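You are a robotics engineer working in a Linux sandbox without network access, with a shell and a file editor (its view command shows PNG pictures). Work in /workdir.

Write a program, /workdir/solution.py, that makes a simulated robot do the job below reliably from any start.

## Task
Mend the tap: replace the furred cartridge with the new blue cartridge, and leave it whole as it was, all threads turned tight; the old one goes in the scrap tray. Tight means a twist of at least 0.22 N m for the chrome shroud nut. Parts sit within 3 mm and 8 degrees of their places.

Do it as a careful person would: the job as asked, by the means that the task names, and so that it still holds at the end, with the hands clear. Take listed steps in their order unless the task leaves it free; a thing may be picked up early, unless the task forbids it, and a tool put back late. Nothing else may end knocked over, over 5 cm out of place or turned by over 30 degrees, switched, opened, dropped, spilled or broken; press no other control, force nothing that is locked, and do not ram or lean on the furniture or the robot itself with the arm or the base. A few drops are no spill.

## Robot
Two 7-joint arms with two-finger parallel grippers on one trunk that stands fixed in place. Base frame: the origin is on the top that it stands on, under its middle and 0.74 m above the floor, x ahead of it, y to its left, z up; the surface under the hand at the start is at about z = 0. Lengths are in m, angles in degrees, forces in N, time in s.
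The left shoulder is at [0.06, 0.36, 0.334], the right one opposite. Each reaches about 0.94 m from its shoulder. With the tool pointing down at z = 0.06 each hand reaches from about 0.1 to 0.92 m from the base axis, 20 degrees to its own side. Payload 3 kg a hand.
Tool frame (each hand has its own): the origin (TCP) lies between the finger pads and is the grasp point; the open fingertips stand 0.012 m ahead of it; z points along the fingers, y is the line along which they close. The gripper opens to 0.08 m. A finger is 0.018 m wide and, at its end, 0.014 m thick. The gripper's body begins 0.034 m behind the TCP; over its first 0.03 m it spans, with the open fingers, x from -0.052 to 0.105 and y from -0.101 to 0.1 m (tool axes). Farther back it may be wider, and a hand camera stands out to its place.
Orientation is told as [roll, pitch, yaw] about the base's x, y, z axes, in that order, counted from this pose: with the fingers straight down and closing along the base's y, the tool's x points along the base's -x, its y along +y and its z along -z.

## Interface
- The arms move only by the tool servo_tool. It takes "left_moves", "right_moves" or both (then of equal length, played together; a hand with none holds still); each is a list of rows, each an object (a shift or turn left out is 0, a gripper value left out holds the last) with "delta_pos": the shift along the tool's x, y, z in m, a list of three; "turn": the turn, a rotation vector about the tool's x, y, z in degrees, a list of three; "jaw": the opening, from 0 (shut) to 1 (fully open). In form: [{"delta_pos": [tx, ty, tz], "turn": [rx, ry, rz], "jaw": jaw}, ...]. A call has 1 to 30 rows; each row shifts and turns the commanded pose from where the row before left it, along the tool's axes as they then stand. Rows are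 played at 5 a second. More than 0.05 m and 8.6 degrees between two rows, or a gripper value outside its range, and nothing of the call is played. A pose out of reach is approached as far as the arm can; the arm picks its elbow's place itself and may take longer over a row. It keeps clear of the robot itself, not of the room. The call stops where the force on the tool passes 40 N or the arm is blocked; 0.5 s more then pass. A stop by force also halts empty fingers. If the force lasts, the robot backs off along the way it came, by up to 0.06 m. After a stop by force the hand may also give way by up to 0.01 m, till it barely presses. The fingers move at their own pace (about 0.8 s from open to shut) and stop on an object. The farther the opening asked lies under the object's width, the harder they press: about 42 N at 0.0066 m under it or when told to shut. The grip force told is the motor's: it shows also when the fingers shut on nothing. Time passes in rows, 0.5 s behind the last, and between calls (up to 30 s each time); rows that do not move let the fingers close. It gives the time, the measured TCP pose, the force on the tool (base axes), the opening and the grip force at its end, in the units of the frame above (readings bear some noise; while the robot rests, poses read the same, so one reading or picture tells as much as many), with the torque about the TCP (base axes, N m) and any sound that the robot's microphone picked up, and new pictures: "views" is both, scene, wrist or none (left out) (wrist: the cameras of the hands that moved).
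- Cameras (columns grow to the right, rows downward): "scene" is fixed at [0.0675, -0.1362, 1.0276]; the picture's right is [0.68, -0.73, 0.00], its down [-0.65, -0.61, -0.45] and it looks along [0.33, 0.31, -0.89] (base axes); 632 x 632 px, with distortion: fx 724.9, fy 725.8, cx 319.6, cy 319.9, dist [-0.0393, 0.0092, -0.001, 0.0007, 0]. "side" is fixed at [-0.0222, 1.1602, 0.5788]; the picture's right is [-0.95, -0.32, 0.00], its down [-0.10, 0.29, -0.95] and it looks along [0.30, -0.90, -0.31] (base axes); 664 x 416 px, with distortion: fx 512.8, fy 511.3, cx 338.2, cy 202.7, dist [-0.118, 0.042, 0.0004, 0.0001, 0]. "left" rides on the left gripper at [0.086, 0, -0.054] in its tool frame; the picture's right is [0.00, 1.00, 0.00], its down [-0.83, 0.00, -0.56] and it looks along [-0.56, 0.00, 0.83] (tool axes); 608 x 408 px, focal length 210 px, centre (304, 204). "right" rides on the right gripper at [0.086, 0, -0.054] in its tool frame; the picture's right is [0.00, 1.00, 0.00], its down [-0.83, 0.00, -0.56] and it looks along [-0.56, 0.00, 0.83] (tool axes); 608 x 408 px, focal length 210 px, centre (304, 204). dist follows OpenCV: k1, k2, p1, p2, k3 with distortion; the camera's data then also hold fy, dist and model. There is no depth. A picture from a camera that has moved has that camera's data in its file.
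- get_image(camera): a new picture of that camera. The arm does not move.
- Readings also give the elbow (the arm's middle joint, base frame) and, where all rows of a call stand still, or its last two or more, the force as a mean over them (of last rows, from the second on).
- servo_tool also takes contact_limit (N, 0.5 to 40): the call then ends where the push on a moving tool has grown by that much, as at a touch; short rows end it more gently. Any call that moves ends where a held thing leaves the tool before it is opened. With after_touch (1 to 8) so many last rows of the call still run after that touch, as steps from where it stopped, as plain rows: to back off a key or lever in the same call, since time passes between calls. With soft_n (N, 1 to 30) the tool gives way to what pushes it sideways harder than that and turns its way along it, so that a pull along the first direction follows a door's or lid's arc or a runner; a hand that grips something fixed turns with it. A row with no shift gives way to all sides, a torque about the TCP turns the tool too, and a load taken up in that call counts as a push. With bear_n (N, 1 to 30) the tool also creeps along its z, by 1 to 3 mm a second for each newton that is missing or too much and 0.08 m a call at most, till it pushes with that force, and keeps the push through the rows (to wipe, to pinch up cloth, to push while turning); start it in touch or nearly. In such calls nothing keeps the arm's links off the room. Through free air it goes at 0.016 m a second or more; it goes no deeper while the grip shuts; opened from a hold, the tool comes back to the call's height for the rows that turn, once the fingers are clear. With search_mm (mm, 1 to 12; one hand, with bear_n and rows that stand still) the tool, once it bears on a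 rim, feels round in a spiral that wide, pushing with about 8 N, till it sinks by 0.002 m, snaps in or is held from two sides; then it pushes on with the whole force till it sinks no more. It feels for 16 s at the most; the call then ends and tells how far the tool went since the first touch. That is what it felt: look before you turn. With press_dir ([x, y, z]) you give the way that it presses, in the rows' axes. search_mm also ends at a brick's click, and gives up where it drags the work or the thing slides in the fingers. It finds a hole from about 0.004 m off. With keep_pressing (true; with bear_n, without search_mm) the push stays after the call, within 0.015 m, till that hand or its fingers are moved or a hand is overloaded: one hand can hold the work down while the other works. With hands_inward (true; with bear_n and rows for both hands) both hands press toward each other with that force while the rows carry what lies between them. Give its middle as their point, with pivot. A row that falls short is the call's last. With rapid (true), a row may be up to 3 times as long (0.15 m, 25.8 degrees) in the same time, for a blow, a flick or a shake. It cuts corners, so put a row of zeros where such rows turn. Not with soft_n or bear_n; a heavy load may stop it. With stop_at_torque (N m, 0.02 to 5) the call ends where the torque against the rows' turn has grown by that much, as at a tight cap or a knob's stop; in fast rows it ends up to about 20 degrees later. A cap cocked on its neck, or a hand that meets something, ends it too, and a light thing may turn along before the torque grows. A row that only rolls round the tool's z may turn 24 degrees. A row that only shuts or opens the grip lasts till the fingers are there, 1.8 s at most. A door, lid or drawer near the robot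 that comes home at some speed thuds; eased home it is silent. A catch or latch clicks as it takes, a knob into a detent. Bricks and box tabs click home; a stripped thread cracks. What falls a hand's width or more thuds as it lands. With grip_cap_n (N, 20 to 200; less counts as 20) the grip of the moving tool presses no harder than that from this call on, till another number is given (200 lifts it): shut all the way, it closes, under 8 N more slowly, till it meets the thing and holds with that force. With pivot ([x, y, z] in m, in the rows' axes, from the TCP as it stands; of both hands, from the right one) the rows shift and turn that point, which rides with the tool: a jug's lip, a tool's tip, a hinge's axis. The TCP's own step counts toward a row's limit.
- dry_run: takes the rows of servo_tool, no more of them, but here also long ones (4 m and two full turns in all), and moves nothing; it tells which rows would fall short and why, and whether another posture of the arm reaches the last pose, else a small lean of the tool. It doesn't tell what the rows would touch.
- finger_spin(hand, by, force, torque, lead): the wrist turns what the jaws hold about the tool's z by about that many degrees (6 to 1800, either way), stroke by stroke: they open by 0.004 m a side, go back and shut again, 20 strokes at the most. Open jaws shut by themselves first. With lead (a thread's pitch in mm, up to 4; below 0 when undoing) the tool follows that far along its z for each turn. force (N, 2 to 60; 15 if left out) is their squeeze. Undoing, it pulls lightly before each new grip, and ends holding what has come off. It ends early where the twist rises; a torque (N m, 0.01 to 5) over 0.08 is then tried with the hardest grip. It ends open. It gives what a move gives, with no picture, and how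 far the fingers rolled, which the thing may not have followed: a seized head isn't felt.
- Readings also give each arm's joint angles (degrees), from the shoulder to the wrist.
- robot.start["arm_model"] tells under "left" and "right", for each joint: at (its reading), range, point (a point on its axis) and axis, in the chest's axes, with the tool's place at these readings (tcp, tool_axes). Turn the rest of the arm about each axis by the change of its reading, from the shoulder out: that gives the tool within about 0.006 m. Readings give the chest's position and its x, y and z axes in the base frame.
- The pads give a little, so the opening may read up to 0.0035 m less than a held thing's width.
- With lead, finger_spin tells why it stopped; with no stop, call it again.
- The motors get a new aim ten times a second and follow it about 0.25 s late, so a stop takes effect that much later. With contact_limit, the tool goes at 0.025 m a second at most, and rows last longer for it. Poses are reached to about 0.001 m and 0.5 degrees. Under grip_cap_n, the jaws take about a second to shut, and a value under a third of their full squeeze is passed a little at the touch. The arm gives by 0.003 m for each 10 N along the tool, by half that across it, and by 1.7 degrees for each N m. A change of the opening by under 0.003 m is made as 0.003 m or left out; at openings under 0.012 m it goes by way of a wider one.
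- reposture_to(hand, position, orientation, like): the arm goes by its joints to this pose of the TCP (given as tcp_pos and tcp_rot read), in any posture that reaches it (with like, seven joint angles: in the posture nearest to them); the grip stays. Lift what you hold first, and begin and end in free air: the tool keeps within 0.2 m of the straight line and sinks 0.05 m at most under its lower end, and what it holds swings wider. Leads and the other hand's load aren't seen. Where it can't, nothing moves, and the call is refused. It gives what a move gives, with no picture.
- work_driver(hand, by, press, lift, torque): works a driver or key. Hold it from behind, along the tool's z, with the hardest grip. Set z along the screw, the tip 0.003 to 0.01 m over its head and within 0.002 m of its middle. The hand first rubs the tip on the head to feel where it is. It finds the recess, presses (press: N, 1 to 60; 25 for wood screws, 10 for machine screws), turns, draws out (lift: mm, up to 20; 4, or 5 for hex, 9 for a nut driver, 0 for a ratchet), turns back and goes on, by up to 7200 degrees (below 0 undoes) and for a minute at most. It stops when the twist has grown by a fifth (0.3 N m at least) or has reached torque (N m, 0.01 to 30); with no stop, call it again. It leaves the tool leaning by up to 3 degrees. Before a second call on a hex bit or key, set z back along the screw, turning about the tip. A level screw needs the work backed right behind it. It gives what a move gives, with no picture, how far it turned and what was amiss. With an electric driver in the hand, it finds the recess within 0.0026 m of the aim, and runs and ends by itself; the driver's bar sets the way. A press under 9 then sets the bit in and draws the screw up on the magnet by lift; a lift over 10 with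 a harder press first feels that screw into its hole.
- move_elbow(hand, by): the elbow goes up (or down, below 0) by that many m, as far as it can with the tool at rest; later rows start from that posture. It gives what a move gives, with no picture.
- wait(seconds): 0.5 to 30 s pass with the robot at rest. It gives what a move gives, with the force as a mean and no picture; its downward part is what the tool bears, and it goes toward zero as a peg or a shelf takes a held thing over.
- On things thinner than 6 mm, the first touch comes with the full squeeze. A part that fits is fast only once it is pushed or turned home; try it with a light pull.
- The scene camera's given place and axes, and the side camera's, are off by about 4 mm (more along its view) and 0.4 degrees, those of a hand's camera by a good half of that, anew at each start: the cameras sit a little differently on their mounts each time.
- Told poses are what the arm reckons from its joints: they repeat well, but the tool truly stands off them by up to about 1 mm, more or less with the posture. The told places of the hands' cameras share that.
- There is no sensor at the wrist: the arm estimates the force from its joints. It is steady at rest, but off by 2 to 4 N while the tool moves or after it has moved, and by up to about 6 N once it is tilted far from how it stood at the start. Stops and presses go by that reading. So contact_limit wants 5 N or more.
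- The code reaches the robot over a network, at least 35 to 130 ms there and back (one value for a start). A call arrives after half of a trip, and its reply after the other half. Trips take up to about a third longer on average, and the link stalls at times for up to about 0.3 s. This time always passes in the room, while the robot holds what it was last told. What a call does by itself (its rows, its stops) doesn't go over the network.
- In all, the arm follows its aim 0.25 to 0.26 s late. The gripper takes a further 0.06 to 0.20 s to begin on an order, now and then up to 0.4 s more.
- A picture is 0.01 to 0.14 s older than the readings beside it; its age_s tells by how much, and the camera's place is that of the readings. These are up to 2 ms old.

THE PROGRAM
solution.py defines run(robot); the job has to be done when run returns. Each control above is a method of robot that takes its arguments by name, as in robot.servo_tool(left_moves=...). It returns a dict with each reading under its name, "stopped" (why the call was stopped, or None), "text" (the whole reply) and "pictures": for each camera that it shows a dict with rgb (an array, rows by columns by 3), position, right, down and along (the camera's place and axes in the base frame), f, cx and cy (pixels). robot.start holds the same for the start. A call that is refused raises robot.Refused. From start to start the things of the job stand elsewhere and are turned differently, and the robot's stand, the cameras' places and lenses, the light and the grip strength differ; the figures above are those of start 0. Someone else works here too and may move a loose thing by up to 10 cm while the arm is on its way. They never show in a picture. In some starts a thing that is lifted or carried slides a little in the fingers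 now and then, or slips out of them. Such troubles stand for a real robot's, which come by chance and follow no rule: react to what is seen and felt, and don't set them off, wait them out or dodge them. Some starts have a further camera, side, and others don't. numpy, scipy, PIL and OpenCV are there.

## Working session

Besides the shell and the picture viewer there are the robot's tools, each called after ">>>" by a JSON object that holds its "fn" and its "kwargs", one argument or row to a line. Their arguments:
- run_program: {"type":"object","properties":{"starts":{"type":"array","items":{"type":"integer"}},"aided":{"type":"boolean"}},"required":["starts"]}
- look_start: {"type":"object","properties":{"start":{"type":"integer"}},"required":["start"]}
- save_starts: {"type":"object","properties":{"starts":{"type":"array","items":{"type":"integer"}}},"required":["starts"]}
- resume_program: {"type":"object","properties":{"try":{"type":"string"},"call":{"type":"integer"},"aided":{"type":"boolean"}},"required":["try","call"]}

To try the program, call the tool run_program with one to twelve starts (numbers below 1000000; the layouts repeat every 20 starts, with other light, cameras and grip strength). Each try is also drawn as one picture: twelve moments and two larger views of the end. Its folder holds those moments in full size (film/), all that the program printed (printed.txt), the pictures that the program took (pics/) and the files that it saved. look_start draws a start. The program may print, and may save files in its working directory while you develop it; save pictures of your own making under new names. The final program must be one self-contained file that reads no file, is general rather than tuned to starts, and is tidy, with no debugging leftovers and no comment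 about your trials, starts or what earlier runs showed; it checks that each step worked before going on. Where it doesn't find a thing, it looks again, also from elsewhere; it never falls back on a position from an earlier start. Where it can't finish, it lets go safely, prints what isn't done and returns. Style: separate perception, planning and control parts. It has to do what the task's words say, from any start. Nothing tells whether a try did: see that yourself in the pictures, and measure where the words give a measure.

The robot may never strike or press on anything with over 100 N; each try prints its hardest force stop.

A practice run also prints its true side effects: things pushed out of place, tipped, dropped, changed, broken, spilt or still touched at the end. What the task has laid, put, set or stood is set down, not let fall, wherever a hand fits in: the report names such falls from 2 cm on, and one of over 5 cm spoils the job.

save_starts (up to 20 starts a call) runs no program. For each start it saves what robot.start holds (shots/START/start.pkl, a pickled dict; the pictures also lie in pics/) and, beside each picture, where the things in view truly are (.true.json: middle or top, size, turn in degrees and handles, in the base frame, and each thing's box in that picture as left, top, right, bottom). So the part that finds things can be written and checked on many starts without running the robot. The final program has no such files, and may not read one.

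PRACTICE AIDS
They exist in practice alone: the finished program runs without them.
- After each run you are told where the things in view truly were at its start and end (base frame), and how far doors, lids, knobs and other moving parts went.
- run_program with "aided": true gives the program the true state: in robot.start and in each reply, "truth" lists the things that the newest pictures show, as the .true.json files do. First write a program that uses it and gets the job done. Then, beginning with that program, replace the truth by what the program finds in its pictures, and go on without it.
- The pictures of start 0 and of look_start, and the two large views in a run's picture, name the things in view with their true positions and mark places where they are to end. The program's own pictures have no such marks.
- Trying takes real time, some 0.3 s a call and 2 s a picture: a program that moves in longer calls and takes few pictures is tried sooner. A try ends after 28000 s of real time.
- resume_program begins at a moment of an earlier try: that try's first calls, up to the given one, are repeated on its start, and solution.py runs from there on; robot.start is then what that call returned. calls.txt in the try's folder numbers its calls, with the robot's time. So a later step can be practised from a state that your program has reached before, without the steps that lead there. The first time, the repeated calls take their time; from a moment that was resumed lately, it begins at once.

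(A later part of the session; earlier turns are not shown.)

```bash
cd /workdir/dev; cat p2_planning.py
```

```text
# ======================================================================
# Planning
# ======================================================================

FULL_OPENING, RAKE_OPENING = 0.08, 0.066
FINGER_TIP = 0.012                        # ahead of the TCP
CAMERA_BACK, CAMERA_UP = 0.086, 0.054     # of the camera from the TCP, with the hand straight down
OWN_SHOULDER, OTHER_SHOULDER = np.array([0.06, -0.36, 0.334]), np.array([0.06, 0.36, 0.334])
TILT_RANGE = (-40, 62)                    # at which the fingers get near the table before the hand's body
EASY_TILTS = (-25, 35)
SEARCH_REACH = 0.13
NUT_LOBE = 360 / NUT.lobes
GRASP_TILTS = (0, 15, -15, 23, -23, 30, -30, 38, -38, 45, 52, 56)
SKEWS = (90, 20, -20, 70, -70, 35, -35, 55, -55)


def attitude(yaw, tilt):
    """The tool's axes: straight down, with the wrist leaning by tilt toward the heading yaw."""
    return Rotation.from_euler("ZY", [yaw, 180 + tilt], degrees=True).as_matrix()


@dataclass(frozen=True)
class Stance:
    """A pose of the hand. Its yaw isn't wrapped, so it also tells how far the wrist is wound."""
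    at: np.ndarray
    yaw: float
    tilt: float = 0.0

    @property
    def axes(self):
        return attitude(self.yaw, self.tilt)

    def shifted(self, by):
        return replace(self, at=self.at + by)

    def at_height(self, z):
        return replace(self, at=at_height(self.at, z))

    def like(self, other):
        return apart(self.at, other.at) < 0.01 and np.hypot(self.yaw - other.yaw, self.tilt - other.tilt) < 14

    def toward(self, other, share):
        return Stance(self.at + share * (other.at - self.at), self.yaw + share * (other.yaw - self.yaw),
                      self.tilt + share * (other.tilt - self.tilt))


@dataclass(frozen=True)
class Hold:
    """How a part sits in the hand: its middle and the way its top points, in the tool's axes."""
    part: Part
    offset: np.ndarray
    axis: np.ndarray

    @classmethod
    def of(cls, part, pose, stance):
        axis = pose.axis @ stance.axes
        if abs(axis[1]) < 0.26:             # so nearly along the pads that they pull it straight
            axis = unit(axis * [1, 0, 1])
        return cls(part, (pose.centre - stance.at) @ stance.axes * [1, 0, 1], axis)

    @classmethod
    def from_above(cls, part):
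        return cls(part, part.grip * UP, -UP)

    @property
    def askew(self):
        return self.axis[1] != 0

    @property
    def lean(self):
        """How far its top leans toward the hand's yaw, with the hand straight down."""
        return np.degrees(np.arctan2(-self.axis[0], -self.axis[2]))

    @property
    def width(self):
        return self.part.width(self.axis, NORTH)

    @property
    def opening(self):
        """The opening of the fingers that passes round it."""
        return round(min(self.width + 0.018, FULL_OPENING), 3)

    def pose(self, stance):
        return Pose(stance.at + stance.axes @ self.offset, stance.axes @ self.axis)

    def below_hand(self, yaw, tilt):
        """From the TCP to the point under the part's middle on which it would rest."""
        pose = self.pose(Stance(np.zeros(3), yaw, tilt))
        return pose.centre - self.part.extent(pose.axis) * UP

    def settled(self, stance):
        """The pose into which the part rocks when it is let go in that stance."""
        pose = self.pose(stance)
        level, rest = unit(at_height(pose.axis, 0.0)), np.radians(90 * round(pose.lean / 90))
        axis = np.sin(rest) * level + np.cos(rest) * UP
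        before, after = self.part.extent(pose.axis), self.part.extent(axis)
        rolled = (rest - np.radians(pose.lean)) * (before + after) / 2
        return Pose(pose.centre + rolled * level + (after - before) * UP, axis)


def mid_yaw(p):
    """The hand's yaw at p with the wrist in the middle of its range."""
    return heading(p - OWN_SHOULDER) + 45


def unwound(yaw, p):
    return mid_yaw(p) + wrap(yaw - mid_yaw(p))


def grip_yaw(part, pose, views, turn=0.0):
    """The hand's yaw about that far from the middle of its range; for the nut, with two of its lobes facing the pads."""
    yaw = mid_yaw(pose.centre) + turn
    return yaw + wrap(lobe_yaw(NUT, views, pose) - yaw, NUT_LOBE) if part is NUT else yaw


def reach_margin(at, yaw, tilt):
    """Roughly how far the hand is within its reach; the robot's dry run has the last word."""
    back = np.sin(np.radians(tilt)) * direction(yaw) + np.cos(np.radians(tilt)) * UP
    wrist = at + 0.21 * back
    arm = wrist - OWN_SHOULDER
    along, across = (arm * back).sum(-1), np.linalg.norm(np.cross(arm, back), axis=-1)
    stretch, bend = np.hypot(across - 0.088, along), np.degrees(np.arctan2(across, -along))
    return np.min([0.715 - stretch, stretch - 0.21, (bend - 25) / 400, (154 - np.abs(yaw - mid_yaw(at))) / 400,
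                   apart(wrist, OTHER_SHOULDER) - 0.2, apart(at, OTHER_SHOULDER) - 0.12,
                   apart(wrist, np.zeros(3)) - 0.12, apart(at, np.zeros(3)) - 0.1], 0)


def varied(stances):
    """Of stances that are much alike, only the first."""
    given = set()
    for stance in stances:
        kind = (stance.at[0] // 0.035, stance.at[1] // 0.035, stance.yaw // 25)
        if kind not in given:
            given.add(kind)
            yield stance


@cache
def hand_points(opening):
    """Points on the fingers, the gripper's body, the camera and the wrist, in the tool's axes."""
    across = np.linspace(-0.101, 0.101, 19)
    front = [(-0.052, -0.045), (0.099, -0.052), (0.105, -0.065)] + [(x, -0.034) for x in np.linspace(-0.044, 0.078, 11)]
    back = [(x, z) for x in (-0.056, 0.105) for z in (-0.08, -0.1, -0.12)]
    body = [(x, y, z) for x, z in front + back for y in across if x < 0.06 or abs(y) < 0.06]
    fingers = [(x, side * (opening / 2 + share * (0.014 + 0.9 * max(0, -0.004 - z))), z)
               for z in np.linspace(-0.034, FINGER_TIP, 7) for x in (-0.009, 0, 0.009)
               for side in (-1, 1) for share in (0, 0.5, 1)]
    wrist = [0.08 * direction(a) + z * UP for a in np.arange(0.0, 360, 15) for z in np.arange(-0.28, -0.12, 0.03)]
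    return np.array(body + fingers + wrist)


def clearance(heights, points):
    return (points[..., 2] - on_map(heights, points)).min(-1)


@dataclass
class Layout:
    """What is known of the work place."""
    board: Rectangle
    tray: Rectangle
    tap: np.ndarray
    plain: np.ndarray                               # the map's cells that show bare board or table
    stack: list                                     # what is on the tap, from below
    loose: dict = field(default_factory=dict)       # the other parts' poses

    @property
    def plate(self):
        return Rectangle(self.tap, self.board.yaw, PLATE_SIZE)

    @property
    def spout(self):
        return Rectangle(self.tap - SPOUT_SIZE[0] / 2 * direction(self.board.yaw), self.board.yaw, SPOUT_SIZE)

    @property
    def top(self):
        """How high the tap stands as it now is."""
        return max(part.seat + part.half for part in self.stack)

    def lift(self, part):
        self.loose.pop(part, None)
        if part in self.stack:
            self.stack.remove(part)

    def lay(self, part, pose):
        self.lift(part)
        self.loose[part] = pose
        self.plain |= apart(MAP, pose.centre) < 0.05

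    def mount(self, part):
        self.lift(part)
        self.stack.append(part)

    def in_tray(self, part):
        pose = self.loose.get(part)
        return pose is not None and self.tray.outside(pose.centre) < -0.015

    def behind(self, points):
        """How far the points lie beyond the board's far edge."""
        return self.board.local(points)[..., 0] - BOARD_SIZE[0] / 2

    def floor(self, points, margin=0.0):
        """The height on which a part would rest at these points, with every surface grown by the margin."""
        return np.max([(self.board.outside(points) < margin) * BOARD_TOP,
                       (self.tray.outside(points) < margin) * TRAY_FLOOR,
                       (self.plate.outside(points) < margin) * PLATE_TOP], 0)

    def heights(self, without=None, tray_filled=False):
        """A map of how high the hand has to stay."""
        margin, top = 0.005, self.stack[-1]
        from_tray = self.tray.outside(MAP)
        behind = self.behind(MAP) - max([0.0] + [self.behind(pose.centre) + 0.012 for pose in self.loose.values()])
        solids = [(np.abs(from_tray + 0.003) < 0.003 + margin, TRAY_RIM),
                  ((from_tray < 0) & tray_filled, TRAY_FLOOR + 2 * OLD.half),
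                  (self.spout.outside(MAP) < margin, SPOUT_TOP),
                  (apart(MAP, self.tap) < TAP_RADIUS + margin, top.seat + top.half),
                  (apart(MAP, self.tap) < 0.012, self.top),
                  (~self.plain & (self.board.outside(MAP) > 0), 0.07),           # cloth and other clutter
                  (behind > 0.005, np.clip(2.1 * behind, 0, 0.27))]              # the leaflet, behind all the parts
        for part, pose in self.loose.items():
            if part is not without:
                solids += [(apart(MAP, pose.centre + h * pose.axis) < radius + margin,
                            pose.centre[2] + h * pose.axis[2] + radius * np.hypot(*pose.axis[:2]))
                           for low, high, radius in part.drums for h in np.linspace(low, high, 3)]
        return np.max([self.floor(MAP, margin)] + [where * (z + 0.003) for where, z in solids], 0)

    def resting_places(self, points):
        """The points with their floors; those near an edge come twice, once for each side."""
        low, high = self.floor(points, -0.006), self.floor(points, 0.006)
        return np.concatenate([points, points[high > low]]), np.concatenate([low, high[high > low]])

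    def hiding_places(self, centre):
        """The resting places round that centre which no known thing takes up."""
        points = square_of_points(at_height(centre, 0.0), SEARCH_REACH, 0.005)
        free = (self.behind(points) < 0.04) & (apart(points, self.tap) > TAP_RADIUS + 0.008)
        for part, pose in self.loose.items():
            free &= apart(points, pose.centre) > part.radius + 0.008
        return self.resting_places(points[free])

    def search_centres(self, first):
        """That place, then others that cover the board and the table round it, the nearest first."""
        steps = grid([-0.16, 0.05], [-0.23, 0.0, 0.23]) @ direction(self.board.yaw + np.array([0.0, 90.0]))
        return [first] + sorted(self.board.centre + steps, key=lambda centre: apart(centre, first))

    def free_spots(self, part):
        """Places on bare board or table for the part; first those near the tap with room for the hand all round."""
        spots = MAP[::3, ::3]
        room = np.min([CELL * cv2.distanceTransform(self.plain.astype(np.uint8), cv2.DIST_L2, 5)[::3, ::3]]
                      + [thing.outside(spots) for thing in (self.tray, self.plate, self.spout)], 0)
        edge = self.board.outside(spots)
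        good = (room > 0.04) & (np.abs(edge) > max(part.half, part.radius) + 0.005) & (edge < 0.22) & (self.behind(spots) < 0)
        for other, pose in self.loose.items():
            good &= (apart(spots, pose.centre) > 0.075) | (other is part)
        spots, room = at_height(spots[good], self.floor(spots[good])), room[good]
        ease = reach_margin(spots, mid_yaw(spots), 0.0)
        return spots[np.argsort(apart(spots, self.tap) + 3 * np.maximum(0, 0.06 - ease) + 3 * np.maximum(0, 0.09 - room))]


def plan_route(start, goal, heights, hold=None):
    """Up, across and down, no higher than needed to clear everything on the way."""
    points = hand_points(0.08)
    if hold is not None:
        size = max(hold.part.radius, hold.part.half * np.hypot(*hold.axis[:2]))
        points = np.vstack([points, grid([-size, 0, size], [-size, 0, size], [hold.offset[2] + hold.part.half])])
    level = 0.0
    for share in np.linspace(0, 1, 40):
        stance = start.toward(goal, share).at_height(0.0)
        swept = points @ stance.axes.T + stance.at
        level = max(level, 0.025 - clearance(heights, swept), 0.1 - swept[:, 2].min())
    return [start.at_height(max(level, start.at[2])), goal.at_height(max(level, goal.at[2])), goal]


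def plan_looks(point, height, yaw, heights):
    """Stances at that height from which the camera has a clear view of the point, the best near that yaw first."""
    options = []
    for at in square_of_points(at_height(point, height), 0.16, 0.02):
        for turn in np.arange(-150.0, 151, 30):
            eye = at - CAMERA_BACK * direction(yaw + turn) + CAMERA_UP * UP
            ahead, aside = direction(yaw + turn + np.array([0, 90])) @ (point - eye) / (eye[2] - point[2])
            if 0.12 < ahead < 0.72 and abs(aside) < 0.7:
                options.append((np.hypot(ahead - 0.45, aside) + abs(turn) / 150, at, yaw + turn, eye))
    for _, at, turned, eye in sorted(options, key=lambda option: option[0]):
        stance = Stance(at, unwound(turned, at))
        sight = point + np.linspace(0, 1, 30)[:, None] * (eye - point)
        sight = sight[apart(sight, point) > 0.04]
        if (reach_margin(at, stance.yaw, 0.0) > 0.01 and (not len(sight) or clearance(heights, sight) > 0)
                and clearance(heights, hand_points(0.08) @ stance.axes.T + at) > 0.015):
            yield stance


def plan_grasps(part, pose, heights, yaw, tilts=GRASP_TILTS, skew=0):
    """Stances that take the part, the least tilted and nearest to that yaw first.

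    A part that lies is taken across its body, or that far askew to it.
    """
    if abs(pose.axis[2]) > 0.985:
        yaws = yaw + np.arange(0.0, 360, NUT_LOBE if part is NUT else 10)
    else:
        yaws = heading(pose.axis) + skew + np.array([0.0, 180])
    hand = hand_points(Hold.of(part, pose, Stance(pose.centre, yaws[0])).opening)
    yaws = sorted(unwound(yaws, pose.centre), key=lambda turned: abs(turned - yaw))
    low, high = part.drums[0][:2]
    for tilt in tilts:
        along = (0.0 if abs(skew) > 60 else (low + high) / 2 if skew else part.grip if pose.lean < 10 and tilt == 0 else
                 low + 0.007 if pose.lean > 135 else high - 0.009)
        options = []
        for turned in yaws:
            stance = Stance(pose.centre + along * pose.axis, turned, tilt)
            rise = max(0.0, 0.002 - clearance(heights, hand @ stance.axes.T + stance.at))
            margin = reach_margin(stance.at, turned, tilt)
            if rise < 0.007 and margin > 0:
                options.append((rise > 0.002, -min(margin, 0.04), len(options), stance.shifted(rise * UP)))
        yield from varied(option[-1] for option in sorted(options))


def plan_set_downs(hold, tilt, spots, heights, yaw):
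    """Stances with that tilt that rest the held part on one of the spots, in the order of the spots."""
    options = []
    for turn in np.arange(-180.0, 180, 15):
        at = spots - hold.below_hand(yaw + turn, tilt)
        turned = unwound(yaw + turn, at)
        hand = hand_points(hold.opening) @ attitude(yaw + turn, tilt).T
        margin = reach_margin(at, turned, tilt)
        good = np.flatnonzero(margin > 0.005)
        good = good[clearance(heights, at[good, None] + hand) > 0.0005]
        options += [(i + abs(turn) / 5 + 2000 * max(0, 0.04 - margin[i]), Stance(at[i], turned[i], tilt)) for i in good]
    return varied(stance for _, stance in sorted(options, key=lambda option: option[0]))


def resting_tilts(hold):
    """The leans in which the held part can come to rest, the nearest to upright first, and the hand's tilt for each.

    Let go at under half the angle that tips it over, a part rocks the rest of the way, which spares a hard tilt.
    """
    tipping = np.degrees(np.arctan2(hold.part.radius, hold.part.half))
    options = []
    for lean in (0, 90, -90, 180):
        exact, slack = wrap(lean - hold.lean), (90 - tipping if abs(lean) == 90 else tipping) / 2
        options.append((abs(lean), float(np.clip(np.clip(exact, *EASY_TILTS), exact - slack, exact + slack))))
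    return [(lean, tilt) for lean, tilt in options if TILT_RANGE[0] <= tilt <= TILT_RANGE[1]]


def grasp_from_above(part, pose, heights, yaw):
    return next(plan_grasps(part, pose, heights, yaw, tilts=[0]), None)


def righting_grasp(part, pose, heights, yaw):
    """A grasp by which the part can be brought nearer to upright; or None."""
    return next((grasp for grasp in plan_grasps(part, pose, heights, yaw)
                 if reach_margin(grasp.at, grasp.yaw, grasp.tilt) > 0.02
                 for lean, tilt in resting_tilts(Hold.of(part, pose, grasp))
                 if lean < pose.lean - 45 and -35 < tilt < 50), None)


def plan_parking(hold, tilt, layout, yaw, next_grasp=grasp_from_above):
    """Stances that rest the held part on a free spot, each with the grasp by which the job can go on from there."""
    heights = layout.heights(without=hold.part, tray_filled=OLD in layout.stack)
    for stance in plan_set_downs(hold, tilt, layout.free_spots(hold.part), heights, yaw):
        grasp = next_grasp(hold.part, hold.settled(stance), heights, stance.yaw)
        if grasp:
            yield stance, grasp


def plan_moves(part, pose, layout, yaw):
    """Grasps, each with its set-downs, that bring an awkward part nearer to upright, else to a better place."""
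    heights = layout.heights(without=part)
    options = {}
    for grasp in plan_grasps(part, pose, heights, yaw):
        for lean, tilt in resting_tilts(Hold.of(part, pose, grasp)):
            strain = max(grasp.tilt, -1.5 * grasp.tilt, tilt, -1.5 * tilt)
            options.setdefault((lean, round(strain), round(tilt)), []).append(grasp)
    for rank, skew in enumerate(SKEWS if abs(pose.axis[2]) < 0.5 else ()):
        for grasp in islice(plan_grasps(part, pose, heights, yaw, skew=skew), 3):
            options.setdefault((90, 100 + rank, grasp.tilt), []).append(grasp)
    aims = [(0, grasp_from_above)] + list(product((90, 180), (righting_grasp, grasp_from_above)))
    for (wanted, next_grasp), ((lean, _, tilt), grasps) in product(aims, sorted(options.items())):
        for grasp in grasps[:3] if lean == wanted < pose.lean + 45 else ():
            yield grasp, plan_parking(Hold.of(part, pose, grasp), tilt, layout, grasp.yaw, next_grasp)


def plan_rakes(part, pose, layout, yaw):
    """Pairs of stances between which a fingertip pushes a cramped part to where it can be taken, each with that pose."""
    heights = layout.heights(without=part)
    body = pose.centre + np.mean(part.drums[0][:2]) * pose.axis
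    rim = body + (part.radius - 0.003) * direction(np.arange(0, 360, 30))
    top = min(pose.centre[2] + part.extent(-pose.axis), body[2] + part.radius)
    for length, way in grid([0.04, 0.06, 0.09], np.arange(0, 360, 10)):
        path = np.linspace(0, length, 8)[:, None] * direction(way)
        blocked = (on_map(heights, rim + path[:, None]) > layout.floor(pose.centre) + 0.005).sum(1)
        freed = replace(pose, centre=pose.centre + path[-1] - (RAKE_OPENING / 2 - part.radius) * direction(way))
        if blocked[-1] or blocked.max() > blocked[0] or not any(plan_grasps(part, freed, heights, yaw)):
            continue
        for depth, tilt, side in grid([0.012, 0.006], [0, 20, -20, 35, 50], [-90, 90]):
            hand = hand_points(RAKE_OPENING) @ attitude(way + side, tilt).T
            at = at_height(body, top - depth) - hand[hand[:, 2] < hand[:, 2].min() + 1e-4].mean(0)
            start = Stance(at, unwound(way + side, at), tilt)
            if clearance(heights, at + hand + path[:, None]).min() > 0 < reach_margin(at + path, start.yaw, tilt).min():
                yield start, start.shifted(path[-1]), freed


def plan_scrapping(hold, layout):
    """Stances that rest the held part in the tray: in its middle and untipped if that is in reach."""
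    heights = layout.heights(without=hold.part)
    spots = square_of_points(at_height(layout.tray.centre, TRAY_FLOOR), 0.04, 0.01)
    spots = spots[layout.tray.outside(spots) < -hold.part.half + 0.002]
    spots = spots[np.argsort(apart(spots, layout.tray.centre))]
    for _, tilt in sorted(resting_tilts(hold), key=lambda option: abs(option[1]))[:1]:
        for tip in (0, 15, -15, 30, -30):
            yield from islice(plan_set_downs(hold, tilt + tip, spots, heights, mid_yaw(layout.tray.centre)), 8)
```

```bash
cd /workdir/dev; sed -n 1,350p p3_control.py
```

```text
# ======================================================================
# Control
# ======================================================================

HOVER = 0.06                              # over a grasp, where the hand takes a last look
SURVEY_HEIGHT, SAFE_HEIGHT = 0.38, 0.2
LEFT_REST = Stance(np.array([0.27, 0.72, 0.42]), 50.0)
TIGHT = 0.5                               # N m as the arm reads it, which covers that reading's error
ATTEMPTS = 8
NUT_HOLD = Hold.from_above(NUT)
GOES_ON = {BORE: (OLD, NEW), OLD: (NUT,), NEW: (NUT,), NUT: (HEAD,), HEAD: ()}


class Mishap(Exception):
    """A step went wrong; another attempt may do better."""


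class NoView(Mishap):
    """The hand's camera can't be brought to see a place."""


class Cramped(Mishap):
    """The hand can't get at a part where it is."""


class Arm:
    """Moves one hand, and notices when it loses what it holds."""

    def __init__(self, robot, side):
        self.robot, self.side, self.reply = robot, side, robot.start
        self.opening = FULL_OPENING
        self.hold = None
        self.barred = []            # stances at which something was in the way
        self.resync()

    def read(self, name):
        return np.array(self.reply[f"{self.side}_{name}"])

    @property
    def axes(self):
        return Rotation.from_euler("xyz", self.read("tcp_rot"), degrees=True).as_matrix() @ attitude(0, 0)

    @property
    def stance(self):
        at, (x, y, z) = self.read("tcp_pos"), self.axes.T
        return Stance(at, unwound(heading(y) - 90, at), np.degrees(np.arctan2(x[2], -z[2])))

    @property
    def height(self):
        return float(self.read("tcp_pos")[2])

    def resync(self):
        """Rows count from the pose last commanded; after a stop that is the measured one."""
        self.aim, self.aim_axes = self.stance, self.axes
        self.doubt = 1.0            # how much of the next error counts as an error of the aim

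    def servo(self, rows, **options):
        """Play the rows; tells whether they ran to their end."""
        for first in range(0, len(rows), 30):
            try:
                self.reply = self.robot.servo_tool(**{f"{self.side}_moves": rows[first:first + 30]}, **options)
            except self.robot.Refused as refusal:
                self.resync()
                raise Mishap(f"a move was refused ({refusal})") from refusal
            if self.hold and (self.read("width") < 0.004 or "left the tool" in self.reply["text"]):
                part, self.hold = self.hold.part, None
                self.resync()
                raise Mishap(f"the {part.name} slipped out of the fingers")
            if self.reply["stopped"] or "out of reach" in self.reply["text"]:
                self.resync()
                return False
        return True

    def rows(self, route, step, turn):
        """Rows from the commanded pose along the route, with a still one at each corner."""
        rows, start, at, axes = [], self.aim, self.aim.at, self.aim_axes
        for goal in route:
            count = int(max(np.linalg.norm(goal.at - start.at) / step,
                            np.hypot(goal.yaw - start.yaw, goal.tilt - start.tilt) / turn)) + 1
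            for stance in (start.toward(goal, (i + 1) / count) for i in range(count)):
                rows.append({"delta_pos": ((stance.at - at) @ axes).tolist(),
                             "turn": Rotation.from_matrix(axes.T @ stance.axes).as_rotvec(degrees=True).tolist()})
                at, axes = stance.at, stance.axes
            rows.append({})
            start = goal
        return rows

    def go(self, *route, step=0.03, **options):
        """Move in straight lines through these stances; tells whether the hand got there."""
        if not self.servo(self.rows(route, step, 7.5), **options):
            return False
        self.aim = route[-1].toward(self.stance, self.doubt)
        self.aim_axes = self.aim.axes @ Rotation.from_rotvec(
            self.doubt * Rotation.from_matrix(self.aim.axes.T @ self.axes).as_rotvec()).as_matrix()
        self.doubt = 0.3
        return True

    def reach_round(self, part, stance):
        """Lower the open fingers gently round the part."""
        if not self.go(stance, step=0.005, contact_limit=10):
            self.barred.append(stance)
            raise Mishap(f"the fingers met something on their way to the {part.name}")

    def rise(self, z, step=0.02):
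        if self.aim.at[2] < z and not self.go(self.aim.at_height(z), step=step) and self.reply["stopped"]:
            raise Mishap("the hand can't rise")

    def roll(self, by, rise=0.0, step=20.0, **options):
        """Turn the upright hand about its own axis; tells whether it turned all the way."""
        count = int(np.ceil(abs(by) / step))
        if not self.servo([{"turn": [0, 0, -by / count], "delta_pos": [0, 0, -rise / count]}] * count, **options):
            return False
        self.aim = Stance(self.aim.at + rise * UP, self.aim.yaw + by, self.aim.tilt)
        self.aim_axes = self.aim_axes @ Rotation.from_euler("z", -by, degrees=True).as_matrix()
        return True

    def rock(self, touch):
        """Press lightly down from that stance, and tip the hand to and fro."""
        for tip in (0, 9, -9, 0):
            self.go(replace(touch.shifted(-0.005 * UP), tilt=touch.tilt + tip), step=0.004)

    def straighten(self):
        """The elbow drifts aside as the hand goes to and fro; bring it back on top, high over everything."""
        if self.hold is None and abs(self.read("joint angles")[2]) > 40:
            self.rise(SURVEY_HEIGHT, step=0.04)
            bearing = heading(self.aim.at - OWN_SHOULDER)
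            with suppress(self.robot.Refused):
                self.reply = self.robot.reposture_to(
                    hand=self.side, position=self.read("tcp_pos").tolist(), orientation=self.read("tcp_rot").tolist(),
                    like=[float(angle) for angle in (bearing, 0, 0, 120, 0, 55, bearing - self.aim.yaw)])
                self.resync()

    def open(self, opening=None):
        """Let go: open the fingers that far, or as far as they were before they shut."""
        self.hold, self.opening = None, opening or self.opening
        if abs(self.read("width") - self.opening) > 0.003:
            self.servo([{"jaw": self.opening / FULL_OPENING}])

    def shut_on(self, hold):
        """Shut the fingers, and check by their opening that they have the part in that way."""
        self.servo([{"jaw": 0.0}])
        width = self.read("width") + 0.001
        if not (width > 0.02 if hold.askew else abs(width - hold.width) < 0.004):
            raise Mishap(f"the fingers didn't get the {hold.part.name}")

    def pulls_free(self):
        """Whether what the fingers grip follows a light pull upward."""
        before = self.height
        return self.go(self.aim.shifted(0.003 * UP)) and self.height > before + 0.002

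    def route(self, goals, heights):
        route = [self.aim]
        for goal in goals:
            route += plan_route(route[-1], goal, heights, self.hold)
        return route[1:]

    def reaches(self, goals, heights):
        """Whether the arm can go to these stances, one after the other."""
        if any(goal.like(stance) for goal in goals for stance in self.barred):
            return False
        rows = [row for row in self.rows(self.route(goals, heights), 0.4, 60.0) if row]
        try:
            return "every row is in reach" in self.robot.dry_run(**{f"{self.side}_moves": rows})["text"]
        except self.robot.Refused:
            return False

    def first_in_reach(self, goals, heights):
        return next((goal for goal in islice(goals, 30) if self.reaches([goal], heights)), None)

    def travel(self, goal, heights):
        """Go to the stance over everything in the way, and settle there."""
        route = self.route([goal], heights)
        for _ in range(2):
            if not self.go(*route):
                raise Mishap("the hand was stopped on its way")
            twist = Rotation.from_matrix(goal.axes.T @ self.axes).magnitude()
            if np.linalg.norm(self.stance.at - goal.at) < 0.0015 and twist < np.radians(1.0):
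                return
            self.resync()
            route = [goal]

    def feel_down(self, z, beyond):
        """Sink until a touch that is expected at height z; tells whether there was one."""
        goal, last = self.aim.at_height(z - beyond), np.inf
        while not self.go(goal, step=0.0025, contact_limit=6):
            if not self.reply["stopped"]:
                raise Mishap("the hand can't reach down")
            if self.height < z + 0.002 or last - self.height < 0.001:
                return True
            last = self.height
        return False


class Lookout:
    """Takes the hand's camera to where it is needed, and keeps the layout up to date."""

    def __init__(self, arm):
        self.arm, self.mount, self.layout = arm, np.zeros(6), None
        self.swing = 0.0            # added to all viewing directions, to look from elsewhere
        self.mishap_at = None       # where the hand was when something last went wrong

    def view(self, rows=ROWS_ABOVE_FINGERS):
        side = self.arm.side
        return View(self.arm.robot.get_image(camera=side)["pictures"][side], self.mount, rows)

    def look_at(self, point, height, turns):
        """Views of the point, with the hand at that height and turned that far from the middle of its range."""
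        heights = self.layout.heights() if self.layout else np.zeros(MAP.shape[:2])
        yaws = sorted(unwound(mid_yaw(point) + self.swing + np.array(turns, float), point))
        views = []
        self.arm.straighten()
        for yaw in yaws if self.arm.aim.yaw < np.mean(yaws) else yaws[::-1]:
            stance = self.arm.first_in_reach(plan_looks(point, height, yaw, heights), heights)
            if stance:
                self.arm.travel(stance, heights)
                views.append(self.view())
        if not views:
            raise NoView("there is no place to look from")
        return views

    def survey(self):
        """Look over the whole work place for the board, the tray and free room."""
        old = self.layout
        centre = old.board.centre if old else np.array([0.34, 0.1, 0.0])
        views = self.look_at(at_height(centre, BOARD_TOP), SURVEY_HEIGHT, (-105, -15, 75))
        board = find_rectangle(views, board_colour, BOARD_SIZE, BOARD_TOP)
        tray = find_rectangle(views, tray_colour, TRAY_SIZE, TRAY_RIM - 0.004)
        if board is None or tray is None:
            raise Mishap("the board and the tray aren't both to be seen")
        if old:
            old.board, old.tray, old.plain = board, tray, find_plain(views, board)
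            for part, pose in list(old.loose.items()):
                if fit_again(part, views, pose, 0.006).score < LIKENESS / 2:
                    old.lift(part)
                else:
                    old.lay(part, pose)
        else:
            head = max((fit_on_tap(HEAD, [view], board.centre, 0.2) for view in views), key=lambda fit: fit.score)
            if head.score < LIKENESS:
                raise Mishap("the tap isn't to be seen")
            self.layout = Layout(board, tray, at_height(head.centre, 0.0), find_plain(views, board),
                                 [BORE, OLD, NUT, HEAD])
        return views

    def get_bearings(self):
        """Find the tap and calibrate the camera on it; gives the heading of a lobe of its head."""
        views = self.survey()
        close = self.look_at(at_height(self.layout.tap, TAP_TOP), SAFE_HEIGHT, (-135, -45, 45, 135))
        self.mount, self.layout.tap = calibrate(views + close, self.layout.tap)
        return lobe_yaw(HEAD, close, Pose(at_height(self.layout.tap, HEAD.seat)))

    def tap_views(self, height=SAFE_HEIGHT):
        return self.look_at(at_height(self.layout.tap, self.layout.stack[-1].shoulder), height, (-90, 90))

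    def sight_tap(self):
        """Check that the tap shows the part it should, and take its place anew; gives that part's pose and the views."""
        layout, part = self.layout, self.layout.stack[-1]
        for height, reach in ((SAFE_HEIGHT, 0.01), (0.3, 0.11), (SAFE_HEIGHT, 0.01)):
            views = self.tap_views(height)
            pose = fit_on_tap(part, views, layout.tap, reach, np.arange(0, part.proud + 1e-4, 0.0015))
            if pose.score > LIKENESS:
                layout.tap = at_height(pose.centre, 0.0)
                if height == SAFE_HEIGHT:
                    return pose, views
        raise Mishap(f"the {part.name} isn't to be seen on the tap")

    def sight_tray(self):
        views = self.look_at(at_height(self.layout.tray.centre, TRAY_RIM), SAFE_HEIGHT, (-45,))
        tray = find_rectangle(views, tray_colour, TRAY_SIZE, TRAY_RIM - 0.002)
        if tray is None:
            raise Mishap("the tray isn't where it was")
        self.layout.tray = tray

    def examine(self, part, near):
        """Look closely for the loose part near that place; gives the best fit and the views."""
        views = self.look_at(near, near[2] + 0.1, (-60, 60))
        places = self.layout.resting_places(square_of_points(near, 0.03, 0.003))
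        fits = {kind: fit_loose(kind, views, *places, 5)[0] for kind in (HEAD, NUT, OLD, NEW)}
        pose, askew = fits[part], fit_askew(part, views, fits[part])
        if askew.axis @ pose.axis < np.cos(np.radians(10)) and askew.score > max(pose.score, LIKENESS) + 0.08:
            pose = askew
        if any(fit.score > pose.score and apart(fit.centre, pose.centre) < 0.015 for fit in fits.values()):
            return replace(pose, score=0.0), views
        known = self.layout.loose.get(part)
        as_left = known and apart(known.centre, pose.centre) < 0.004 and known.axis @ pose.axis > 0.9
        return replace(pose, score=pose.score + (0.15 if as_left else 0.0)), views

    def examine_tap(self, part):
        """Look for a lost part on the tap, in its place or askew; gives the best fit and the views."""
        layout, views = self.layout, self.tap_views()
        if part in GOES_ON[layout.stack[-1]]:
            pose = fit_on_tap(part, views, layout.tap, 0.008, np.arange(0, 0.028, 0.002))
            if pose.score > LIKENESS:
                layout.mount(part)
                return pose, views
        pose = fit_perched(part, views, at_height(layout.tap, layout.stack[-1].shoulder + 0.02))
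        return replace(pose, score=pose.score - 0.05), views       # the tap itself fits a little

    def search(self, part, centre):
        """Look round that centre for the part, then closely at the two likeliest places."""
        views = self.look_at(at_height(centre, BOARD_TOP), SAFE_HEIGHT, (-120, 0, 120))
        tried = []
        for guess in fit_loose(part, views, *self.layout.hiding_places(centre), 16):
            if len(tried) < 2 and guess.score > 0.6 * LIKENESS and all(apart(guess.centre, p) > 0.025 for p in tried):
                tried.append(guess.centre)
                yield self.examine(part, guess.centre)

    def sightings(self, part):
        """Fits of the loose part with their views, from where it was last to all over the work place."""
        layout, known = self.layout, self.layout.loose.get(part)
        last_place = known.centre if known else layout.board.centre if self.mishap_at is None else self.mishap_at
        if known and apart(known.centre, layout.tap) > TAP_RADIUS:
            yield self.examine(part, known.centre)
        layout.lift(part)
        if apart(last_place, layout.tap) < 0.08:
            yield self.examine_tap(part)
        for centre in layout.search_centres(last_place):
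            with suppress(NoView):
                yield from self.search(part, centre)
        yield self.examine_tap(part)

    def locate(self, part):
        """Find the part wherever it now is; gives its pose and the close views of it."""
        if part in self.layout.stack:
            return self.sight_tap()
        finds = []
        for pose, views in self.sightings(part):
            if part in self.layout.stack:
                return pose, views
            finds.append((pose, views))
            if pose.score > CERTAINTY:
                break
        pose, views = max(finds, key=lambda find: find[0].score)
        if pose.score < LIKENESS:
            raise Mishap(f"the {part.name} isn't to be found")
        self.layout.lay(part, pose)
        return pose, views

    def clings(self, hold, view):
        """Whether the view shows the part that was let go hanging on one of the open fingers."""
        pose = hold.pose(self.arm.stance)
        aside = (self.arm.opening - hold.width) / 2 * self.arm.axes[:, 1]
        return max(fit_again(hold.part, [view], replace(pose, centre=pose.centre + side * aside), 0.002).score
                   for side in (-1, 1)) > 0.6 * LIKENESS


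class Fitter:
    """The job, step by step. Each step starts from what it finds, so it can be tried again."""

    def __init__(self, robot):
```

```bash
cd /workdir/dev; sed -n 350,700p p3_control.py
```

```text
    def __init__(self, robot):
        self.left, self.arm = Arm(robot, "left"), Arm(robot, "right")
        self.lookout = Lookout(self.arm)
        self.first_lobe = None                  # heading of a lobe of the head as it was found
        self.turned = defaultdict(float)        # how far each part has been turned since it was found

    @property
    def layout(self):
        return self.lookout.layout

    # ---- taking and setting down

    def take_loose(self, part, pose, views, grasp):
        arm, hold = self.arm, Hold.of(part, pose, grasp)
        arm.open(hold.opening)
        arm.travel(grasp.shifted(HOVER * UP), self.layout.heights())
        seen = find_again(part, views + [self.lookout.view(ALL_ROWS)], pose)
        if seen is None:
            raise Mishap(f"the {part.name} isn't where it was")
        arm.reach_round(part, grasp.shifted(seen.centre - pose.centre))
        arm.shut_on(hold)
        self.layout.lift(part)
        arm.hold = Hold.of(part, seen, arm.stance)
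        arm.rise(arm.height + 0.02, step=0.005)

    def take_from_tap(self, part, pose, views):
        arm, layout, hold = self.arm, self.layout, Hold.from_above(part)
        grasp = Stance(pose.centre + part.grip * UP, grip_yaw(part, pose, views, -90 if part is NUT else 0))
        arm.open(hold.opening)
        arm.travel(grasp.shifted(HOVER * UP), layout.heights())
        arm.reach_round(part, grasp)
        arm.shut_on(hold)
        if part is NUT and not (pose.centre[2] > NUT.seat + 0.003 and arm.pulls_free()):
            self.unscrew()
        layout.lift(part)
        arm.hold = hold
        if not arm.go(arm.aim.at_height(self.over_tap(part)), step=0.003):
            arm.open()
            raise Mishap(f"the {part.name} doesn't come off")

    def over_tap(self, part):
        """The height of the hand at which the held part is well clear of the tap."""
        return self.layout.top + part.half + part.grip + 0.02

    def set_down(self, stance):
        """Lower the held part until it touches and let go; tells whether it is then seen to rest there."""
        arm, hold = self.arm, self.arm.hold
        arm.travel(stance.shifted(0.025 * UP), self.layout.heights())
        if not arm.feel_down(stance.at[2], 0.014) or arm.height > stance.at[2] + 0.018:
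            raise Mishap(f"the {hold.part.name} doesn't come to rest there")
        pose, touch = hold.settled(stance), arm.aim
        hold = replace(hold, offset=(hold.pose(stance).centre - touch.at) @ touch.axes)
        arm.open()
        self.layout.lay(hold.part, pose)
        for _ in range(4):
            arm.rise(stance.at[2] + HOVER)
            view = self.lookout.view(ALL_ROWS)
            rests = find_again(hold.part, [view], pose) is not None
            if rests or not self.lookout.clings(hold, view):
                return rests
            arm.rock(touch)
        raise Mishap(f"the {hold.part.name} clings to a finger")

    def park(self):
        arm, part = self.arm, self.arm.hold.part
        stances = (stance for _, tilt in resting_tilts(arm.hold)
                   for stance, _ in islice(plan_parking(arm.hold, tilt, self.layout, arm.aim.yaw), 15))
        stance = arm.first_in_reach(stances, self.layout.heights())
        if stance is None:
            raise Mishap(f"there is no room for the {part.name}")
        if not self.set_down(stance):
            raise Mishap(f"the {part.name} didn't stay where it was set down")

    def rake(self, part, start, end, freed):
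        """Lower the open fingers round the part's top, and push it along with one of them."""
        arm = self.arm
        arm.open(RAKE_OPENING)
        arm.travel(start.shifted(0.025 * UP), self.layout.heights())
        arm.reach_round(part, start)
        if arm.go(end, step=0.005, contact_limit=10):
            self.layout.lay(part, freed)
        else:
            arm.barred.append(start)
        arm.rise(start.at[2] + HOVER)

    def rearrange(self, part, pose, views):
        """Move a part that isn't upright or stands out of easy reach."""
        heights, yaw = self.layout.heights(), grip_yaw(part, pose, views)
        for grasp, parkings in plan_moves(part, pose, self.layout, yaw):
            for stance, following in islice(parkings, 8):
                if self.arm.reaches([grasp, stance, following], heights):
                    self.take_loose(part, pose, views, grasp)
                    self.set_down(stance)
                    self.turned[part] += stance.yaw - grasp.yaw
                    return
                if not self.arm.reaches([grasp], heights):
                    break
        for start, end, freed in islice(plan_rakes(part, pose, self.layout, yaw), 40):
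            if self.arm.reaches([start, end], heights):
                self.rake(part, start, end, freed)
                return
        raise Cramped(f"the {part.name} can't be taken where it is")

    def make_ready(self, part):
        """Get the part upright where the hand can take it from above; gives its pose, views and that grasp."""
        for _ in range(5):
            pose, views = self.lookout.locate(part)
            if part in self.layout.stack:
                return pose, views, None
            if pose.lean < 10:
                heights = self.layout.heights(without=part)
                grasps = plan_grasps(part, pose, heights, grip_yaw(part, pose, views), tilts=[0])
                grasp = self.arm.first_in_reach(grasps, heights)
                if grasp:
                    return pose, views, grasp
            self.rearrange(part, pose, views)
        raise Mishap(f"the {part.name} doesn't get upright")

    # ---- work on the tap

    def regrip(self, gripped, z, turn):
        """Let go of the nut, which was gripped in that stance, and wind the hand back for the next stroke.

        Half a turn swings an off-centre hand across the nut's axis, so the axis lies midway.
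        """
        arm = self.arm
        axis = at_height((gripped.at + arm.stance.at) / 2, z)
        yaw = mid_yaw(axis) + turn
        yaw += wrap(arm.stance.yaw - yaw, NUT_LOBE)
        arm.open()
        arm.roll(yaw - arm.aim.yaw)
        arm.resync()
        arm.go(Stance(axis, yaw))

    def unscrew(self):
        """Turn the gripped nut back, half a turn a stroke, until it follows a light pull."""
        arm, gripped, z = self.arm, self.arm.stance, self.arm.aim.at[2]
        for _ in range(12):
            if not arm.roll(180, THREAD_PITCH / 2):
                raise Mishap("the shroud nut doesn't turn")
            if arm.pulls_free():
                return
            z += THREAD_PITCH / 2
            self.regrip(gripped, z, -90)
            arm.shut_on(NUT_HOLD)
            gripped = arm.stance
        raise Mishap("the shroud nut doesn't come free")

    def seat(self, yaw):
        """Lower the held part onto the tap, feeling for its place if it lands on a rim."""
        arm, layout, hold, part = self.arm, self.layout, self.arm.hold, self.arm.hold.part
        goal = Stance(at_height(layout.tap, part.seat + part.proud) - attitude(yaw, 0) @ hold.offset, yaw)
        arm.travel(goal.at_height(self.over_tap(part)), layout.heights())
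        if not arm.feel_down(goal.at[2], 0.004):
            raise Mishap(f"the {part.name} finds nothing to rest on")
        if arm.height > goal.at[2] + 0.0025:
            arm.servo([{}] * 10, bear_n=9, search_mm=4)
            arm.resync()
        excess = arm.height - goal.at[2]
        if excess > 0.0025 and excess > 0.003 + fit_slide(part, self.lookout.view(ALL_ROWS), hold.pose(arm.stance).centre):
            raise Mishap(f"the {part.name} doesn't go onto the tap")
        arm.open()
        layout.mount(part)
        arm.rise(SAFE_HEIGHT)

    def touch_top(self):
        """Rest the fingertips on the tap's top part, astride the spindle; gives how far it stands proud."""
        arm, layout = self.arm, self.layout
        goal = Stance(at_height(layout.tap, layout.stack[-1].shoulder + FINGER_TIP), mid_yaw(layout.tap))
        arm.open(0.02)
        arm.travel(goal.shifted(0.03 * UP), layout.heights())
        if not arm.feel_down(goal.at[2], 0.005):
            part = layout.stack.pop()
            raise Mishap(f"the {part.name} isn't on the tap")
        return arm.height - goal.at[2]

    def wring(self, idle):
        """Turn on in small steps; tells whether the twist got to TIGHT and stayed there."""
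        arm, firm = self.arm, 0
        while firm < 2 and arm.aim.yaw > mid_yaw(arm.aim.at) - 145 and arm.roll(-2):
            firm = firm + 1 if arm.read("wrist_torque")[2] - idle > TIGHT else 0
        return firm == 2

    # ---- the steps

    def get_ready(self):
        self.left.rise(LEFT_REST.at[2])
        self.arm.rise(SURVEY_HEIGHT)
        if not self.left.go(LEFT_REST):
            raise Mishap("the left hand doesn't get out of the way")
        self.first_lobe = self.lookout.get_bearings()

    def take_off(self, part):
        self.lookout.survey()
        pose, views = self.lookout.locate(part)
        if part in self.layout.stack:
            self.take_from_tap(part, pose, views)
            yaw = self.arm.aim.yaw
            self.park()
            self.turned[part] += self.arm.aim.yaw - yaw
            return
        with suppress(Cramped):             # there will be more room by the time it is needed
            self.make_ready(part)
        if part in self.layout.stack:
            raise Mishap(f"the {part.name} is back on the tap")

    def scrap(self):
        arm, layout = self.arm, self.layout
        self.lookout.survey()
        self.lookout.sight_tray()
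        pose, views = self.lookout.locate(OLD)
        if OLD in layout.stack:
            self.take_from_tap(OLD, pose, views)
        else:
            heights = layout.heights(without=OLD)
            grasp = arm.first_in_reach(plan_grasps(OLD, pose, heights, mid_yaw(pose.centre)), heights)
            if grasp is None and layout.in_tray(OLD):
                return
            if grasp is None:
                raise Mishap("the furred cartridge can't be taken where it is")
            self.take_loose(OLD, pose, views, grasp)
        stance = arm.first_in_reach(plan_scrapping(arm.hold, layout), layout.heights())
        if stance is None:
            raise Mishap("the tray is out of reach")
        if not self.set_down(stance):
            self.lookout.locate(OLD)
        self.lookout.sight_tray()
        if not layout.in_tray(OLD):
            raise Mishap("the furred cartridge isn't in the tray")

    def put_on(self, part):
        arm, yaw = self.arm, mid_yaw(self.layout.tap)
        if part not in self.layout.stack:
            self.lookout.sight_tap()
        pose, views, grasp = self.make_ready(part)
        if grasp is None:
            self.take_from_tap(part, pose, views)
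        else:
            self.take_loose(part, pose, views, grasp)
        if part is HEAD:
            lobe = 360 / HEAD.lobes
            turned = self.turned[HEAD] + wrap(lobe_yaw(HEAD, views, pose) - self.first_lobe - self.turned[HEAD], lobe)
            yaw = unwound(arm.aim.yaw - turned, self.layout.tap)
            yaw -= lobe * np.trunc((yaw - mid_yaw(self.layout.tap)) / 150)
        self.seat(yaw)
        self.turned[part] = 0.0
        if self.touch_top() > part.proud + 0.0025:
            raise Mishap(f"the {part.name} stands proud")

    def tighten(self):
        """Screw the nut down, half a turn a stroke, until two strokes running end tight."""
        arm = self.arm
        pose, views = self.lookout.sight_tap()
        start = Stance(at_height(pose.centre, NUT.seat + NUT.proud + 0.006), grip_yaw(NUT, pose, views, 90))
        arm.open(NUT_HOLD.opening)
        arm.travel(start.shifted(HOVER * UP), self.layout.heights())
        arm.reach_round(NUT, start)
        was_tight = False
        for _ in range(13):
            idle = arm.read("wrist_torque")[2]
            arm.shut_on(NUT_HOLD)
            gripped = arm.stance
            tight = not arm.roll(-180, -THREAD_PITCH, 6.0, stop_at_torque=0.35) and self.wring(idle)
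            if tight and was_tight and gripped.yaw - arm.stance.yaw < 40:
                break
            was_tight = tight
            self.regrip(gripped, start.at[2], 90)
        else:
            raise Mishap("the shroud nut doesn't get tight")
        arm.open()
        arm.rise(SAFE_HEIGHT)
        if self.touch_top() > 0.0025:
            raise Mishap("the shroud nut is tight before it is home")

    def press_head(self):
        arm = self.arm
        self.touch_top()
        for _ in range(12):
            if not arm.servo([{"delta_pos": [0, 0, 0.0015]}, {}]) or "snap" in arm.reply["text"]:
                break
        snapped = "snap" in arm.reply["text"]
        arm.resync()
        arm.rise(SAFE_HEIGHT)
        if not snapped and self.touch_top() > 0.0008:
            raise Mishap("the head doesn't snap home")

    def look_over(self):
        self.lookout.sight_tap()
        self.lookout.survey()
        self.lookout.locate(OLD)
        if not self.layout.in_tray(OLD):
            self.scrap()
        self.arm.rise(SAFE_HEIGHT)

    def recover(self):
        """Let go of what is fast, set down what is loose, and get clear."""
        arm = self.arm
        self.lookout.swing = wrap(self.lookout.swing + 25, 80)
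        self.lookout.mishap_at = arm.stance.at
        with suppress(Mishap):
            if arm.hold is None:
                arm.open()
            arm.rise(SAFE_HEIGHT, step=0.01)
            if arm.hold:
                self.park()
        if arm.hold:
            with suppress(Mishap):
                arm.feel_down(0.0, 0.0)
        with suppress(Mishap):
            arm.open()
            arm.rise(SAFE_HEIGHT)

    def attempt(self, step):
        for _ in range(ATTEMPTS):
            try:
                step()
                return True
            except Mishap as mishap:
                print(f"Trying again: {mishap}.")
                self.recover()
        return False

    def mend(self):
        steps = [("find the tap", self.get_ready),
                 ("stand the blue cartridge ready", lambda: self.make_ready(NEW)),
                 ("take the head off", lambda: self.take_off(HEAD)),
                 ("take the shroud nut off", lambda: self.take_off(NUT)),
                 ("put the furred cartridge in the tray", self.scrap),
                 ("put the blue cartridge in", lambda: self.put_on(NEW)),
                 ("put the shroud nut on", lambda: self.put_on(NUT)),
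                 ("tighten the shroud nut", self.tighten),
                 ("put the head on", lambda: self.put_on(HEAD)),
                 ("press the head home", self.press_head),
                 ("look the work over", self.look_over)]
        for done, (_, step) in enumerate(steps):
            if not self.attempt(step):
                print("Not done: " + "; ".join(name for name, _ in steps[done:]) + ".")
                return
        print("The tap is mended.")


def run(robot):
    Fitter(robot).mend()
```

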